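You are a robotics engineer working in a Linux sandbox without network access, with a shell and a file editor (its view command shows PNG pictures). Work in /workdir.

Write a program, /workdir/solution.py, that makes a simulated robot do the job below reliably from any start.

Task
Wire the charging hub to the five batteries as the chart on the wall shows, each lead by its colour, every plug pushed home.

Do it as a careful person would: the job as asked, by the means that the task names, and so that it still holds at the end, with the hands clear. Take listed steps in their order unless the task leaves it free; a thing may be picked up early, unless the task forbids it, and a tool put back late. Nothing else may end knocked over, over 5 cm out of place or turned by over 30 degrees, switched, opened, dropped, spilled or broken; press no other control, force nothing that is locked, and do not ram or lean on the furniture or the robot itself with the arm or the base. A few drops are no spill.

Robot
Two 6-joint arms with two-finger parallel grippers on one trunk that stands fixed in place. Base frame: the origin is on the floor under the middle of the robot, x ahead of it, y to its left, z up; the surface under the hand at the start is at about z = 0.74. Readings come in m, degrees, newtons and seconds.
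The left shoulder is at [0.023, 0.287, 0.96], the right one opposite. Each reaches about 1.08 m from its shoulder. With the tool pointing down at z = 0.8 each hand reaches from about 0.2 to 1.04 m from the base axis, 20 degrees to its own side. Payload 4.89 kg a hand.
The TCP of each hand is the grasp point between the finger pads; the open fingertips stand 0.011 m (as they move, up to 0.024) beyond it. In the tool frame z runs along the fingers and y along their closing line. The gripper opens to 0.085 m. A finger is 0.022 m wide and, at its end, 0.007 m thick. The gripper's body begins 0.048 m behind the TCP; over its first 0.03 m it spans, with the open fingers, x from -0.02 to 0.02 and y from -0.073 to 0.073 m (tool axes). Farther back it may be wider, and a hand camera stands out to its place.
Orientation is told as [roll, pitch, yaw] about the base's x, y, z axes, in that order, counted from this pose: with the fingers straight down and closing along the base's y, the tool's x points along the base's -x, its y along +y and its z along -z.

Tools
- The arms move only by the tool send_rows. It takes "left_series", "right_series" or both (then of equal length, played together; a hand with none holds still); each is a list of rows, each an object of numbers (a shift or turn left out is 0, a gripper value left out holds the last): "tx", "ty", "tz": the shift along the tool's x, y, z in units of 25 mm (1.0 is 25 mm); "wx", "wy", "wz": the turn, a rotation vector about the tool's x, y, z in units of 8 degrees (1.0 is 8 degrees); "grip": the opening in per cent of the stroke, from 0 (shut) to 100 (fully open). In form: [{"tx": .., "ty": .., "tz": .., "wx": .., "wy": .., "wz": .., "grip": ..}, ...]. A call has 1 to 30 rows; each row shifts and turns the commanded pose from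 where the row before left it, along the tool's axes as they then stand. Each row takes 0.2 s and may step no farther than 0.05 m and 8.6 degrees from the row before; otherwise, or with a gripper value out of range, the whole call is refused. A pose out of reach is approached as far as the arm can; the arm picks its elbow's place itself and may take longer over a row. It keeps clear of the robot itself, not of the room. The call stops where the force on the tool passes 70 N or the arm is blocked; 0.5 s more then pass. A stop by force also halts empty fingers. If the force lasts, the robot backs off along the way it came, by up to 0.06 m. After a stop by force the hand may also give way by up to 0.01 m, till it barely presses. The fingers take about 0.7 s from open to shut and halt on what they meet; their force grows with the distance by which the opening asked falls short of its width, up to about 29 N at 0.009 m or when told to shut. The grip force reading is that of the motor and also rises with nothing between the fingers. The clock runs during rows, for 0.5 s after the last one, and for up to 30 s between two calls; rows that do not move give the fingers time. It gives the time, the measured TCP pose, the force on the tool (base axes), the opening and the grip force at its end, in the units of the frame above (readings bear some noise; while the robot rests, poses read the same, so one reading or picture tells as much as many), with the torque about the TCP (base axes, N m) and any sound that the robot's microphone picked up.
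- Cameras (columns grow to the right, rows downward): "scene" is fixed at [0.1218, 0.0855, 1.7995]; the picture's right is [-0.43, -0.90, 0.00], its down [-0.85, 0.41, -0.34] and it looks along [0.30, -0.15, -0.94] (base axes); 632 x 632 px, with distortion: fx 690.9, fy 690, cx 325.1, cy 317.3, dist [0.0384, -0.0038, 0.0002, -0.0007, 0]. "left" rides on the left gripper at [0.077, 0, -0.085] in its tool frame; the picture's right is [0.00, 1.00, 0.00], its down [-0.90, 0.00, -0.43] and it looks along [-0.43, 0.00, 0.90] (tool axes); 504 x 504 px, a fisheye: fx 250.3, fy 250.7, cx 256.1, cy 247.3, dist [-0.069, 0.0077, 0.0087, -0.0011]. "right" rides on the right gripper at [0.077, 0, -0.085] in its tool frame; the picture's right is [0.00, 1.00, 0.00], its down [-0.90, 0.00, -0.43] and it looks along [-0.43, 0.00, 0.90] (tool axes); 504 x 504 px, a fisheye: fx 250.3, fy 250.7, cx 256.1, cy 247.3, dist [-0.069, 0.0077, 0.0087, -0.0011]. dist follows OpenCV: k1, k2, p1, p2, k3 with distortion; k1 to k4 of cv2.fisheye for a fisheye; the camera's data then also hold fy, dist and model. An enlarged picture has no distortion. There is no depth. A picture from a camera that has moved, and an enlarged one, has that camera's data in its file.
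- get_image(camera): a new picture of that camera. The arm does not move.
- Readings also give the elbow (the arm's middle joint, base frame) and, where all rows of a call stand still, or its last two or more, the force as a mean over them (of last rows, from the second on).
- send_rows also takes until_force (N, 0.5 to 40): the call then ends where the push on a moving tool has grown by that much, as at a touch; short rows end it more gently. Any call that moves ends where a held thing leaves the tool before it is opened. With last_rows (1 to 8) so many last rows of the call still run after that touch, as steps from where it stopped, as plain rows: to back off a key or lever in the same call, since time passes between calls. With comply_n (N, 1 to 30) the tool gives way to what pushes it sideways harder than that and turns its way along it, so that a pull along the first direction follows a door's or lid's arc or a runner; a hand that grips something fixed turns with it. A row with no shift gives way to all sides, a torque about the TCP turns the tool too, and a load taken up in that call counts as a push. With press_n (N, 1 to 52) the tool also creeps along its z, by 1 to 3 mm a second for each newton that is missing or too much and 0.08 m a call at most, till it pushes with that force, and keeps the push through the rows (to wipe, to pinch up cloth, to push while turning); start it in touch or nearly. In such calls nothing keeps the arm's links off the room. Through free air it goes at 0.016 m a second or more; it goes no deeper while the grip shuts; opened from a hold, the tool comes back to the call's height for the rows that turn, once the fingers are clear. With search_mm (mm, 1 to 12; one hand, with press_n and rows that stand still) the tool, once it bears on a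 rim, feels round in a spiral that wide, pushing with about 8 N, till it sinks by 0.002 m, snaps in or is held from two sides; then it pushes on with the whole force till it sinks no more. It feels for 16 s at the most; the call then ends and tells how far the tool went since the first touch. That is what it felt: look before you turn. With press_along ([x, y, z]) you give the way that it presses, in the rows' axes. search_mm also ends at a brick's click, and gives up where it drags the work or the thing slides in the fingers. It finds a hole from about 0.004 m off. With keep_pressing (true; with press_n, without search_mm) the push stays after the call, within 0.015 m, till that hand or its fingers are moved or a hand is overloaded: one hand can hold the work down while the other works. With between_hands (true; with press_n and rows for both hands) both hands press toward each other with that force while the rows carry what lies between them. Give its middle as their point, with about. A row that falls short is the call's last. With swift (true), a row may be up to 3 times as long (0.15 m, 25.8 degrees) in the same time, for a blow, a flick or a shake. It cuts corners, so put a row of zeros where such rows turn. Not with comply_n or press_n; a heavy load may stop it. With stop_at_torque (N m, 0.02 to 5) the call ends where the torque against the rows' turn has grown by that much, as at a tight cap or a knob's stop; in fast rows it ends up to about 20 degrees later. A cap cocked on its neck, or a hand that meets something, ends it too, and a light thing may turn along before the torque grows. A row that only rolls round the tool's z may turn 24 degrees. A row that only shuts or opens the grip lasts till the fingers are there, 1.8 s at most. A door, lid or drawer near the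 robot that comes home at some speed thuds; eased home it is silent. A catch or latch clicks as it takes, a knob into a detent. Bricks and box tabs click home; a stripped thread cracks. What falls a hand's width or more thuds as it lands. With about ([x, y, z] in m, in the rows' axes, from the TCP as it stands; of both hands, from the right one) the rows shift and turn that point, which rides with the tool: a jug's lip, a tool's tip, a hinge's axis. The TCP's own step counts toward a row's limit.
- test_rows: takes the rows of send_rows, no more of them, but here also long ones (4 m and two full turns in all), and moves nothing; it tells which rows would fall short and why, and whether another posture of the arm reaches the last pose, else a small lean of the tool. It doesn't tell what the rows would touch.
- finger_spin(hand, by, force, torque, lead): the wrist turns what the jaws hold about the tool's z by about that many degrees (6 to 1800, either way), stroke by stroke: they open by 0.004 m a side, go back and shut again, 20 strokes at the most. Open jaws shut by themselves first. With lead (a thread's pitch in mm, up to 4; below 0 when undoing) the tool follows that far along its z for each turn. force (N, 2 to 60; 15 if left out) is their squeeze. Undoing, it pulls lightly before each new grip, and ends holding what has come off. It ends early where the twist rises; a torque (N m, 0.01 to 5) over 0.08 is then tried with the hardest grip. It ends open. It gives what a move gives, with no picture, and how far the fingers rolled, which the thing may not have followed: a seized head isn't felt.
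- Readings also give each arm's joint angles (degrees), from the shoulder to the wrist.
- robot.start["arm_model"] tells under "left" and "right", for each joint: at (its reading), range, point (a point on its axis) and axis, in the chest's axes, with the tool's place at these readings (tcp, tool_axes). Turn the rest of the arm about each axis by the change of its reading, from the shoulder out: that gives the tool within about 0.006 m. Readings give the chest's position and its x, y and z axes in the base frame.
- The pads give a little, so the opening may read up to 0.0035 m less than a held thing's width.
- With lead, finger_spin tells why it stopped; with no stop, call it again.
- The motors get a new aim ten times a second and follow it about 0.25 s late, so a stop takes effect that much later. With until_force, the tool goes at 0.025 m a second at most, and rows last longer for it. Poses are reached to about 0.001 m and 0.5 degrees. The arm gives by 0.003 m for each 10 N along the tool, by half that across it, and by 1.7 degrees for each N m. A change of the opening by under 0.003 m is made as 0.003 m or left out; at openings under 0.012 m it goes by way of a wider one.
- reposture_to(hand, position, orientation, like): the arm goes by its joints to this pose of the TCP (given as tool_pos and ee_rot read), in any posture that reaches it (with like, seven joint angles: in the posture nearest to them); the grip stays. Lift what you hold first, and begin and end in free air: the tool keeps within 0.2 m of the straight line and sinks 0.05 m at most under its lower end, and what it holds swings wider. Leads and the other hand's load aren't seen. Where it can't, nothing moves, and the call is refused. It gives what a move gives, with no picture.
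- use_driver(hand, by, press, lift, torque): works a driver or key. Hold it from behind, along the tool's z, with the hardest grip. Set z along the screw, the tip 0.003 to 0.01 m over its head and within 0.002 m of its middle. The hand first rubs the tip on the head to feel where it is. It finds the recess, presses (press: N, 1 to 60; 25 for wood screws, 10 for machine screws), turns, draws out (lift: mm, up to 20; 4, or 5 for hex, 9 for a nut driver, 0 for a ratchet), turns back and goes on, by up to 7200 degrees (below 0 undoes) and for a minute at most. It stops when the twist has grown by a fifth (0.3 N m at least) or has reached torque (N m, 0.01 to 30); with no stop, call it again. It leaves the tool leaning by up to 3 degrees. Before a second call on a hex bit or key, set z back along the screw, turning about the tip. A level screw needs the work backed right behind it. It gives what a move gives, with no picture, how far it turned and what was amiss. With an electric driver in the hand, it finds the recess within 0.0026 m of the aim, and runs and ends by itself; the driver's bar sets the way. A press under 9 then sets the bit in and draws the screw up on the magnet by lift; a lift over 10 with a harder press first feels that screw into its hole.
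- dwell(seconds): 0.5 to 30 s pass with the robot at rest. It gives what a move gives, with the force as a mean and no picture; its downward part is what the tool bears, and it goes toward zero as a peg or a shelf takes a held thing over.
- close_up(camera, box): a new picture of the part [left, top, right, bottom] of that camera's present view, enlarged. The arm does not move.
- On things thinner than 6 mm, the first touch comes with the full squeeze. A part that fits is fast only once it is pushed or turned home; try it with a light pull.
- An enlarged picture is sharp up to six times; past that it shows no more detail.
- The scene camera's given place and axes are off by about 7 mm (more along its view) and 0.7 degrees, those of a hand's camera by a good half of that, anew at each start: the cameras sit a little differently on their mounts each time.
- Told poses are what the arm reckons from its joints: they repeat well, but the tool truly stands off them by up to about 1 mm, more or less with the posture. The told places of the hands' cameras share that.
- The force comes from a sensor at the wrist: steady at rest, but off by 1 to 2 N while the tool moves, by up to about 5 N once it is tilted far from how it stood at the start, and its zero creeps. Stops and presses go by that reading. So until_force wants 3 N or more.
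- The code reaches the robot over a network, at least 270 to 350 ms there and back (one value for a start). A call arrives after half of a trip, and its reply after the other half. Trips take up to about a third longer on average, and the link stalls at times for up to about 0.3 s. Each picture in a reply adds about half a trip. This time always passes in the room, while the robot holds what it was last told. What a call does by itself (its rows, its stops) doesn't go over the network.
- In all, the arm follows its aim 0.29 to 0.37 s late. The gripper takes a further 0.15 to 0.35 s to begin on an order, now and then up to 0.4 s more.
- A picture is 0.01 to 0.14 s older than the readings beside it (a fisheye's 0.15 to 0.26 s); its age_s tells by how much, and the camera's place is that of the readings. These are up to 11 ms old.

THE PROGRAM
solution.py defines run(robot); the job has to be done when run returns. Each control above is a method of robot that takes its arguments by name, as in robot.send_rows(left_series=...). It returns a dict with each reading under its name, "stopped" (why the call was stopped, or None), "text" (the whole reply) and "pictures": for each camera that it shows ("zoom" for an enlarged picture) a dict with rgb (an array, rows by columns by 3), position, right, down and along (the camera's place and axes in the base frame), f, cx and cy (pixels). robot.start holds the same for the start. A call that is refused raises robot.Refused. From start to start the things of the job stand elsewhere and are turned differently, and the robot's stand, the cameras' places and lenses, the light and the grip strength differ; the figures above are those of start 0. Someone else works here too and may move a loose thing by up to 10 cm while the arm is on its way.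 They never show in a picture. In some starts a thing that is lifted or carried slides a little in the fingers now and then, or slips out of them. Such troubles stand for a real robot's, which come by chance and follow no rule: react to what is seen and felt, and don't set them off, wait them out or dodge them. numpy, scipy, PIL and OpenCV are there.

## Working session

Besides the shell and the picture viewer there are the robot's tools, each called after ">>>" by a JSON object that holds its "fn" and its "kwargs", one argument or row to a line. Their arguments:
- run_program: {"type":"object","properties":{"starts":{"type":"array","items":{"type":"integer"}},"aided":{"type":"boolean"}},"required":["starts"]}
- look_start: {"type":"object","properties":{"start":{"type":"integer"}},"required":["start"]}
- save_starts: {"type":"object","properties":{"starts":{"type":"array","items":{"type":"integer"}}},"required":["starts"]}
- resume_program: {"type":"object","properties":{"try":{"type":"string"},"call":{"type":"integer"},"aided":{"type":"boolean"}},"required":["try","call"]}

Start 0 reads:
t: 0.0
left_tool_pos: [0.5417, 0.1464, 1.0943]
left_ee_rot: [0.0, 0.0, 0.0]
left_contact_force: [0.0, 0.0, 0.0]
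left_moment: [0.0, 0.0, 0.0]
left_gripper_width: 0.0853
left_grip_force: 0.0
left_joint angles: [15.6, 6.5, 0.0, 90.2, 96.8, 90.0, 15.6]
left_elbow: [0.1041, 0.4002, 1.382]
right_tool_pos: [0.5108, -0.2303, 1.0405]
right_ee_rot: [0.0, 0.0, 0.0]
right_contact_force: [0.0, 0.0, 0.0]
right_moment: [0.0, 0.0, 0.0]
right_gripper_width: 0.0853
right_grip_force: 0.0
right_joint angles: [6.9, -1.1, 0.0, 106.2, 105.1, 90.0, 6.9]
right_elbow: [0.0509, -0.414, 1.3849]
chest position: [-0.0001, 0.0002, 0.9599]
chest axes: [[1.0, 0.0, 0.0], [0.0, 1.0, 0.0], [0.0, 0.0, 1.0]]
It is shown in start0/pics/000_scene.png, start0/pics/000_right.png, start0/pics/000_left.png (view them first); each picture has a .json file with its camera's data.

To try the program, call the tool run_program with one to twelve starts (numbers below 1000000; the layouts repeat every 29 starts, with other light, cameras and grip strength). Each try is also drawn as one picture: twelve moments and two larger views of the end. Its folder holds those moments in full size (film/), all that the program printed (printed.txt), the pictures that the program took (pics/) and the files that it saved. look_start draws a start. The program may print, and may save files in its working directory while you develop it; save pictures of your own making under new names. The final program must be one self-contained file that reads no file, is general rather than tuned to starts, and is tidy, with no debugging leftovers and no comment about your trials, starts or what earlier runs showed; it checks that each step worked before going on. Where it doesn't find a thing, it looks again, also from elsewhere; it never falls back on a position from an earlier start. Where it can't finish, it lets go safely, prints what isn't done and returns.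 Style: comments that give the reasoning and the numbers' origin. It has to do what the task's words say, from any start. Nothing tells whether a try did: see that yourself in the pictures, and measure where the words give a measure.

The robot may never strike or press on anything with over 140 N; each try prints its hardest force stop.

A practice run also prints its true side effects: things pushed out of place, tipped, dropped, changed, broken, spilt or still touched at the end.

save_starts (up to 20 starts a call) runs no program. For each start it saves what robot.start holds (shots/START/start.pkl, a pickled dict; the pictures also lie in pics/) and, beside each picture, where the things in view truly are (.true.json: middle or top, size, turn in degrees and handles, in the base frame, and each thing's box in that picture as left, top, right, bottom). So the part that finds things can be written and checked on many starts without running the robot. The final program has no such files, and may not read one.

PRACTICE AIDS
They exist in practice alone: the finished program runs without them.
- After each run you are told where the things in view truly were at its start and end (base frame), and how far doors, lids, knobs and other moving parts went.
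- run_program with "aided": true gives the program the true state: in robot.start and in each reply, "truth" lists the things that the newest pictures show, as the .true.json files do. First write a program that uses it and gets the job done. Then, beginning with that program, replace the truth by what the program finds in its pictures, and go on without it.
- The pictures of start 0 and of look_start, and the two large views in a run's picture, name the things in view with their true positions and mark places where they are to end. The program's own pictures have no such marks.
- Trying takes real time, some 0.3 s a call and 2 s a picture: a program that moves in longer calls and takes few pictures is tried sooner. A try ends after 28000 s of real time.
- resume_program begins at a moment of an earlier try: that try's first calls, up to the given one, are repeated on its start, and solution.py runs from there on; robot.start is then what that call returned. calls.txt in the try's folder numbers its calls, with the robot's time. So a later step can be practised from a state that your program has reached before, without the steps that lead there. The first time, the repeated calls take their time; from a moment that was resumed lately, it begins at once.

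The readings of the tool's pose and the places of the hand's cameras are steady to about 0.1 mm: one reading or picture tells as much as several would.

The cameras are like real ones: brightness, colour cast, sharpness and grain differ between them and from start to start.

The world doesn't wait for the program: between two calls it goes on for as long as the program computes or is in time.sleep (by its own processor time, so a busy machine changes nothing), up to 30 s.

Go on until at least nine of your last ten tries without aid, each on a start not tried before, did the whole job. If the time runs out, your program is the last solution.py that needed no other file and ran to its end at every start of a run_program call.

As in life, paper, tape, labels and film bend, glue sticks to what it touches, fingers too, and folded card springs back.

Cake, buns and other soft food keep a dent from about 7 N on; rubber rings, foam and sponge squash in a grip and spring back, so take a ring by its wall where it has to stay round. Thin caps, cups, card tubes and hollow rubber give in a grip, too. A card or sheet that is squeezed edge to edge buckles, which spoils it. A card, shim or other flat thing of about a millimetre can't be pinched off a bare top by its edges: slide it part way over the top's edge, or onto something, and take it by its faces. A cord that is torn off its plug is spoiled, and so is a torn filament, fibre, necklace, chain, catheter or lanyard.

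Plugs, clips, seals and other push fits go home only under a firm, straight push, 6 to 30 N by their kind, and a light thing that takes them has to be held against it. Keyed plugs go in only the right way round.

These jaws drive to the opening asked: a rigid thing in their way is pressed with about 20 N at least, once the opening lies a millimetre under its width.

```bash
cd /workdir; ls -laR . | head -50; cat start0/pics/*.json
```

```text
.:
total 16
drwxr-xr-x  4 agent agent 4096 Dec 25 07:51 .
drwxr-xr-x 22 root  root  4096 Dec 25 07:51 ..
drwxr-xr-x  2 agent agent 4096 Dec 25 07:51 pics
drwxr-xr-x  3 agent agent 4096 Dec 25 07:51 start0

./pics:
total 8
drwxr-xr-x 2 agent agent 4096 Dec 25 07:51 .
drwxr-xr-x 4 agent agent 4096 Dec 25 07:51 ..

./start0:
total 12
drwxr-xr-x 3 agent agent 4096 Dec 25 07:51 .
drwxr-xr-x 4 agent agent 4096 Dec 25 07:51 ..
drwxr-xr-x 2 agent agent 4096 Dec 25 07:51 pics

./start0/pics:
total 1252
drwxr-xr-x 2 agent agent   4096 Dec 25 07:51 .
drwxr-xr-x 3 agent agent   4096 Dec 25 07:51 ..
-rw-r--r-- 1 agent agent    268 Jan  1  1970 000_left.json
-rw-r--r-- 1 agent agent 306624 Jan  1  1970 000_left.png
-rw-r--r-- 1 agent agent    272 Jan  1  1970 000_right.json
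-rw-r--r-- 1 agent agent 329228 Jan  1  1970 000_right.png
-rw-r--r-- 1 agent agent    277 Jan  1  1970 000_scene.json
-rw-r--r-- 1 agent agent 622166 Jan  1  1970 000_scene.png
{"position": [0.4648, 0.147, 1.1798], "right": [0.0, 1.0, -0.0004], "down": [0.9028, 0.0001, 0.4299], "along": [0.4299, -0.0004, -0.9028], "f": 250.3, "cx": 256.1, "cy": 247.3, "fy": 250.7, "dist": [-0.069, 0.0077, 0.0087, -0.0011], "model": "fisheye", "age_s": 0.185}{"position": [0.4348, -0.2305, 1.1248], "right": [0.0007, 1.0, 0.0008], "down": [0.9029, -0.0009, 0.4297], "along": [0.4297, 0.0003, -0.9029], "f": 250.3, "cx": 256.1, "cy": 247.3, "fy": 250.7, "dist": [-0.069, 0.0077, 0.0087, -0.0011], "model": "fisheye", "age_s": 0.172}{"position": [0.1218, 0.0855, 1.7995], "right": [-0.4336, -0.9011, 0.0], "down": [-0.849, 0.4085, -0.3351], "along": [0.3019, -0.1453, -0.9422], "f": 690.9, "cx": 325.1, "cy": 317.3, "fy": 690.0, "dist": [0.0384, -0.0038, 0.0002, -0.0007, 0], "model": "radial", "age_s": 0.084}
```

View /workdir/start0/pics/000_scene.png

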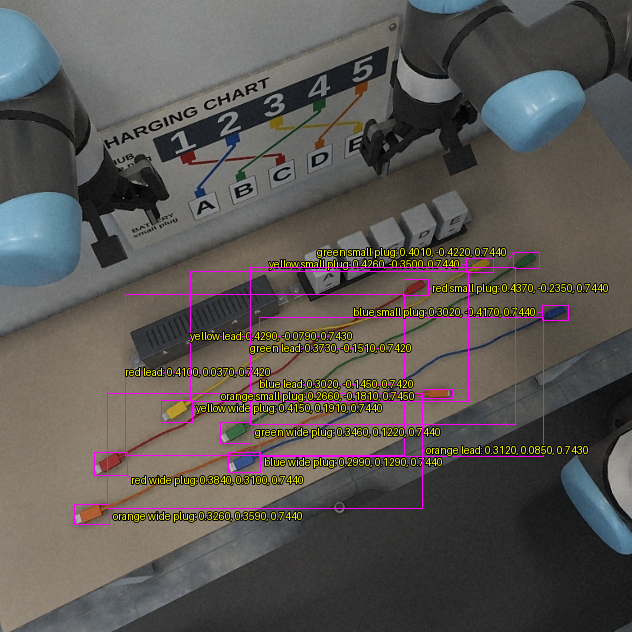

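View /workdir/start0/pics/000_right.png

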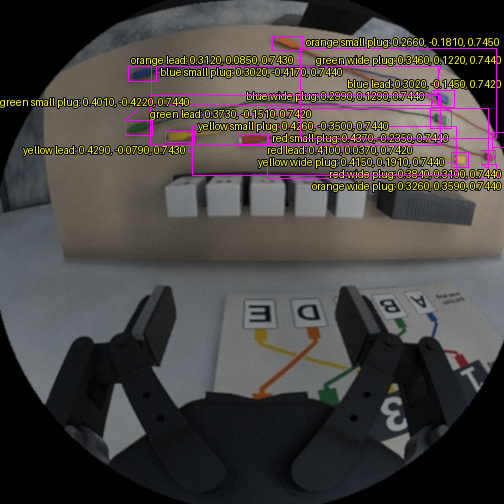

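View /workdir/start0/pics/000_left.png

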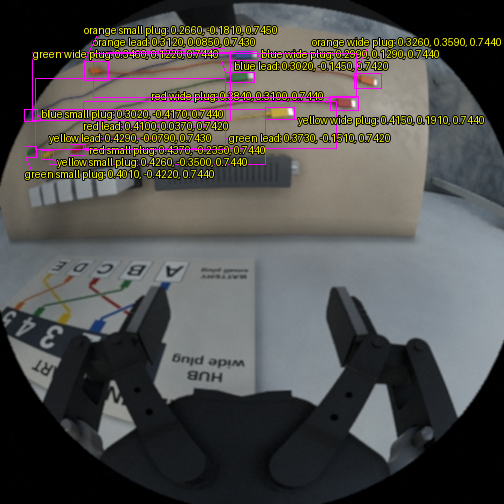

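>>> {"fn": "save_starts", "kwargs": {
  "starts": [0,1,2,3,4,5,6,7,8,9,10,11,12,13,14,15,16,17,18,19]
}}

```text
shots/0: start.pkl, pics/000_scene.true.json, pics/000_right.true.json, pics/000_left.true.json
shots/1: start.pkl, pics/000_scene.true.json, pics/000_right.true.json, pics/000_left.true.json
shots/2: start.pkl, pics/000_scene.true.json, pics/000_right.true.json, pics/000_left.true.json
shots/3: start.pkl, pics/000_scene.true.json, pics/000_right.true.json, pics/000_left.true.json
shots/4: start.pkl, pics/000_scene.true.json, pics/000_right.true.json, pics/000_left.true.json
shots/5: start.pkl, pics/000_scene.true.json, pics/000_right.true.json, pics/000_left.true.json
shots/6: start.pkl, pics/000_scene.true.json, pics/000_right.true.json, pics/000_left.true.json
shots/7: start.pkl, pics/000_scene.true.json, pics/000_right.true.json, pics/000_left.true.json
shots/8: start.pkl, pics/000_scene.true.json, pics/000_right.true.json, pics/000_left.true.json
shots/9: start.pkl, pics/000_scene.true.json, pics/000_right.true.json, pics/000_left.true.json
shots/10: start.pkl, pics/000_scene.true.json, pics/000_right.true.json, pics/000_left.true.json
shots/11: start.pkl, pics/000_scene.true.json, pics/000_right.true.json, pics/000_left.true.json
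shots/12: start.pkl, pics/000_scene.true.json, pics/000_right.true.json, pics/000_left.true.json
shots/13: start.pkl, pics/000_scene.true.json, pics/000_right.true.json, pics/000_left.true.json
shots/14: start.pkl, pics/000_scene.true.json, pics/000_right.true.json, pics/000_left.true.json
shots/15: start.pkl, pics/000_scene.true.json, pics/000_right.true.json, pics/000_left.true.json
shots/16: start.pkl, pics/000_scene.true.json, pics/000_right.true.json, pics/000_left.true.json
shots/17: start.pkl, pics/000_scene.true.json, pics/000_right.true.json, pics/000_left.true.json
shots/18: start.pkl, pics/000_scene.true.json, pics/000_right.true.json, pics/000_left.true.json
shots/19: start.pkl, pics/000_scene.true.json, pics/000_right.true.json, pics/000_left.true.json
```

```bash
cd /workdir; ls -R shots | head -30; nproc; free -g; python3 -c "import cv2, scipy, numpy, sys; print(cv2.__version__, scipy.__version__, numpy.__version__, sys.version)"; pip list 2>/dev/null
```

```text
shots:
0
1
10
11
12
13
14
15
16
17
18
19
2
3
4
5
6
7
8
9

shots/0:
pics
start.pkl

shots/0/pics:
000_left.json
000_left.png
000_left.true.json
2
               total        used        free      shared  buff/cache   available
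Mem:               3           0           3           0           0           3
Swap:              0           0           0
4.12.0 1.16.1 2.3.5 3.13.15 (main, Aug  5 2026, 12:25:43) [GCC 15.3.0]
```

>>> {"fn": "save_starts", "kwargs": {
  "starts": [20,21,22,23,24,25,26,27,28]
}}

```text
shots/20: start.pkl, pics/000_scene.true.json, pics/000_right.true.json, pics/000_left.true.json
shots/21: start.pkl, pics/000_scene.true.json, pics/000_right.true.json, pics/000_left.true.json
shots/22: start.pkl, pics/000_scene.true.json, pics/000_right.true.json, pics/000_left.true.json
shots/23: start.pkl, pics/000_scene.true.json, pics/000_right.true.json, pics/000_left.true.json
shots/24: start.pkl, pics/000_scene.true.json, pics/000_right.true.json, pics/000_left.true.json
shots/25: start.pkl, pics/000_scene.true.json, pics/000_right.true.json, pics/000_left.true.json
shots/26: start.pkl, pics/000_scene.true.json, pics/000_right.true.json, pics/000_left.true.json
shots/27: start.pkl, pics/000_scene.true.json, pics/000_right.true.json, pics/000_left.true.json
shots/28: start.pkl, pics/000_scene.true.json, pics/000_right.true.json, pics/000_left.true.json
```

```bash
cd /workdir; cat shots/0/pics/000_scene.true.json; echo; python3 -c "
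import pickle
d=pickle.load(open('shots/0/start.pkl','rb'))
for k,v in d.items():
    if k=='pictures':
        for c,p in v.items():
            print(c,{a:(b if a!='rgb' else b.shape) for a,b in p.items()})
    else: print(k,':',v)
"
```

```text
{"time_s": 0.0, "things": [{"name": "red lead", "centre": [0.41, 0.037, 0.742], "corners": [[0.386, 0.287, 0.744], [0.435, -0.214, 0.744], [0.435, -0.214, 0.744], [0.386, 0.287, 0.744]], "top_z": 0.744, "box": [125, 294, 404, 455]}, {"name": "red wide plug", "centre": [0.384, 0.31, 0.744], "size": [0.017, 0.009, 0.049], "yaw": 6.0, "tilt": 90, "foot_top_z": [0.74, 0.749], "box": [94, 452, 127, 475]}, {"name": "red small plug", "centre": [0.437, -0.235, 0.744], "size": [0.013, 0.009, 0.046], "yaw": -174.0, "tilt": 90, "foot_top_z": [0.74, 0.749], "box": [403, 279, 428, 295]}, {"name": "blue lead", "centre": [0.302, -0.145, 0.742], "corners": [[0.299, 0.107, 0.744], [0.302, -0.396, 0.744], [0.302, -0.396, 0.744], [0.299, 0.107, 0.744]], "top_z": 0.744, "box": [259, 317, 543, 456]}, {"name": "blue wide plug", "centre": [0.299, 0.129, 0.744], "size": [0.017, 0.009, 0.049], "yaw": 0.0, "tilt": 90, "foot_top_z": [0.74, 0.749], "box": [228, 452, 260, 472]}, {"name": "blue small plug", "centre": [0.302, -0.417, 0.744], "size": [0.013, 0.009, 0.046], "yaw": -180.0, "tilt": 90, "foot_top_z": [0.74, 0.749], "box": [542, 305, 568, 320]}, {"name": "yellow lead", "centre": [0.429, -0.079, 0.743], "corners": [[0.419, 0.169, 0.744], [0.425, -0.328, 0.744], [0.425, -0.328, 0.744], [0.419, 0.169, 0.744]], "top_z": 0.745, "box": [190, 271, 468, 401]}, {"name": "yellow wide plug", "centre": [0.415, 0.191, 0.744], "size": [0.017, 0.009, 0.049], "yaw": 8.0, "tilt": 90, "foot_top_z": [0.74, 0.749], "box": [161, 400, 192, 422]}, {"name": "yellow small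 plug", "centre": [0.426, -0.35, 0.744], "size": [0.013, 0.009, 0.046], "yaw": -179.0, "tilt": 90, "foot_top_z": [0.74, 0.749], "box": [466, 258, 493, 272]}, {"name": "green lead", "centre": [0.373, -0.151, 0.742], "corners": [[0.348, 0.1, 0.744], [0.399, -0.401, 0.744], [0.399, -0.401, 0.744], [0.348, 0.1, 0.744]], "top_z": 0.744, "box": [250, 267, 515, 424]}, {"name": "green wide plug", "centre": [0.346, 0.122, 0.744], "size": [0.017, 0.009, 0.049], "yaw": 6.0, "tilt": 90, "foot_top_z": [0.74, 0.749], "box": [220, 422, 251, 443]}, {"name": "green small plug", "centre": [0.401, -0.422, 0.744], "size": [0.013, 0.009, 0.046], "yaw": -174.0, "tilt": 90, "foot_top_z": [0.74, 0.749], "box": [513, 252, 539, 268]}, {"name": "orange lead", "centre": [0.312, 0.085, 0.743], "corners": [[0.274, -0.162, 0.744], [0.274, -0.162, 0.744], [0.325, 0.336, 0.744], [0.325, 0.336, 0.744]], "top_z": 0.745, "box": [107, 393, 422, 508]}, {"name": "orange wide plug", "centre": [0.326, 0.359, 0.744], "size": [0.017, 0.009, 0.049], "yaw": -3.0, "tilt": 90, "foot_top_z": [0.74, 0.749], "box": [74, 504, 109, 524]}, {"name": "orange small plug", "centre": [0.266, -0.181, 0.745], "size": [0.013, 0.009, 0.046], "yaw": 157.0, "tilt": 90, "foot_top_z": [0.74, 0.749], "box": [421, 389, 452, 398]}]}
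stopped : None
text : t: 0.0
left_tool_pos: [0.5417, 0.1464, 1.0943]
left_ee_rot: [0.0, 0.0, 0.0]
left_contact_force: [0.0, 0.0, 0.0]
left_moment: [0.0, 0.0, 0.0]
left_gripper_width: 0.0853
left_grip_force: 0.0
left_joint angles: [15.6, 6.5, 0.0, 90.2, 96.8, 90.0, 15.6]
left_elbow: [0.1041, 0.4002, 1.382]
right_tool_pos: [0.5108, -0.2303, 1.0405]
right_ee_rot: [0.0, 0.0, 0.0]
right_contact_force: [0.0, 0.0, 0.0]
right_moment: [0.0, 0.0, 0.0]
right_gripper_width: 0.0853
right_grip_force: 0.0
right_joint angles: [6.9, -1.1, 0.0, 106.2, 105.1, 90.0, 6.9]
right_elbow: [0.0509, -0.414, 1.3849]
chest position: [-0.0001, 0.0002, 0.9599]
chest axes: [[1.0, 0.0, 0.0], [0.0, 1.0, 0.0], [0.0, 0.0, 1.0]]
t : 0.0
left_tool_pos : [0.5417, 0.1464, 1.0943]
left_ee_rot : [0.0, 0.0, 0.0]
left_contact_force : [0.0, 0.0, 0.0]
left_moment : [0.0, 0.0, 0.0]
left_gripper_width : 0.0853
left_grip_force : 0.0
left_joint angles : [15.6, 6.5, 0.0, 90.2, 96.8, 90.0, 15.6]
left_elbow : [0.1041, 0.4002, 1.382]
right_tool_pos : [0.5108, -0.2303, 1.0405]
right_ee_rot : [0.0, 0.0, 0.0]
right_contact_force : [0.0, 0.0, 0.0]
right_moment : [0.0, 0.0, 0.0]
right_gripper_width : 0.0853
right_grip_force : 0.0
right_joint angles : [6.9, -1.1, 0.0, 106.2, 105.1, 90.0, 6.9]
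right_elbow : [0.0509, -0.414, 1.3849]
chest position : [-0.0001, 0.0002, 0.9599]
chest axes : [[1.0, 0.0, 0.0], [0.0, 1.0, 0.0], [0.0, 0.0, 1.0]]
scene {'position': array([0.1218, 0.0855, 1.7995]), 'right': array([-0.4336, -0.9011,  0.    ]), 'down': array([-0.849 ,  0.4085, -0.3351]), 'along': array([ 0.3019, -0.1453, -0.9422]), 'f': 690.9, 'cx': 325.1, 'cy': 317.3, 'fy': 690.0, 'dist': array([ 0.0384, -0.0038,  0.0002, -0.0007,  0.    ]), 'model': 'radial', 'age_s': 0.084, 'rgb': (632, 632, 3)}
right {'position': array([ 0.4348, -0.2305,  1.1248]), 'right': array([7.e-04, 1.e+00, 8.e-04]), 'down': array([ 9.029e-01, -9.000e-04,  4.297e-01]), 'along': array([ 4.297e-01,  3.000e-04, -9.029e-01]), 'f': 250.3, 'cx': 256.1, 'cy': 247.3, 'fy': 250.7, 'dist': array([-0.069 ,  0.0077,  0.0087, -0.0011]), 'model': 'fisheye', 'age_s': 0.172, 'rgb': (504, 504, 3)}
left {'position': array([0.4648, 0.147 , 1.1798]), 'right': array([ 0.e+00,  1.e+00, -4.e-04]), 'down': array([9.028e-01, 1.000e-04, 4.299e-01]), 'along': array([ 4.299e-01, -4.000e-04, -9.028e-01]), 'f': 250.3, 'cx': 256.1, 'cy': 247.3, 'fy': 250.7, 'dist': array([-0.069 ,  0.0077,  0.0087, -0.0011]), 'model': 'fisheye', 'age_s': 0.185, 'rgb': (504, 504, 3)}
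arm_model : {'left': {'at': [15.58, 6.5, 0.0, 90.22, 96.75, 89.97, 15.62], 'range': [[-170.0, 170.0], [-95.0, 112.0], [0.0, 0.0], [2.0, 164.0], [-66.0, 273.0], [-170.0, 170.0], [-175.0, 175.0]], 'point': [[0.06, 0.42, 0.0], [0.0229, 0.2871, 0.0], [0.0229, 0.2871, 0.0], [0.1044, 0.4003, 0.4223], [0.4794, 0.2957, 0.3764], [0.4453, 0.1734, 0.3764], [0.5417, 0.1465, 0.2765]], 'axis': [[0.0, 0.0, -1.0], [0.2687, 0.9632, 0.0], [0.0, 0.0, 0.0], [0.2687, 0.9632, 0.0], [-0.2687, -0.9632, 0.0], [0.9632, -0.2687, 0.0005], [-0.0004, 0.0007, 1.0]], 'slides': [False, False, False, False, False, False, False], 'tcp': [0.5417, 0.1464, 0.1344], 'tool_axes': [[-1.0, -0.0006, -0.0004], [-0.0006, 1.0, -0.0007], [0.0004, -0.0007, -1.0]]}, 'right': {'at': [6.91, -1.08, 0.0, 106.19, 105.1, 89.99, 6.91], 'range': [[-170.0, 170.0], [-95.0, 112.0], [0.0, 0.0], [2.0, 164.0], [-66.0, 273.0], [-170.0, 170.0], [-175.0, 175.0]], 'point': [[0.06, -0.42, 0.0], [0.0434, -0.283, 0.0], [0.0434, -0.283, 0.0], [0.0512, -0.414, 0.4249], [0.4269, -0.3685, 0.3227], [0.4116, -0.2424, 0.3227], [0.5109, -0.2304, 0.2227]], 'axis': [[0.0, 0.0, 1.0], [-0.1203, 0.9927, 0.0], [0.0, 0.0, 0.0], [-0.1203, 0.9927, 0.0], [0.1203, -0.9927, 0.0], [-0.9927, -0.1203, 0.0001], [-0.0001, 0.0002, -1.0]], 'slides': [False, False, False, False, False, False, False], 'tcp': [0.5109, -0.2303, 0.0807], 'tool_axes': [[-1.0, 0.0, 0.0001], [0.0, 1.0, 0.0002], [-0.0001, 0.0002, -1.0]]}}
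```

```bash
cd /workdir; mkdir -p v; cat > montage.py <<'E'
import pickle, numpy as np, cv2, sys
def load(s): return pickle.load(open(f'shots/{s}/start.pkl','rb'))
for j in range(5):
    ims=[load(s)['pictures']['scene']['rgb'] for s in range(j*6,min(29,j*6+6))]
    while len(ims)<6: ims.append(np.zeros_like(ims[0]))
    ims=[cv2.resize(i,(632,632)) for i in ims]
    m=np.vstack([np.hstack(ims[:3]),np.hstack(ims[3:])])
    cv2.imwrite(f'v/m{j}.png',m[...,::-1])
E
python3 montage.py
```

```text
(no output)
```

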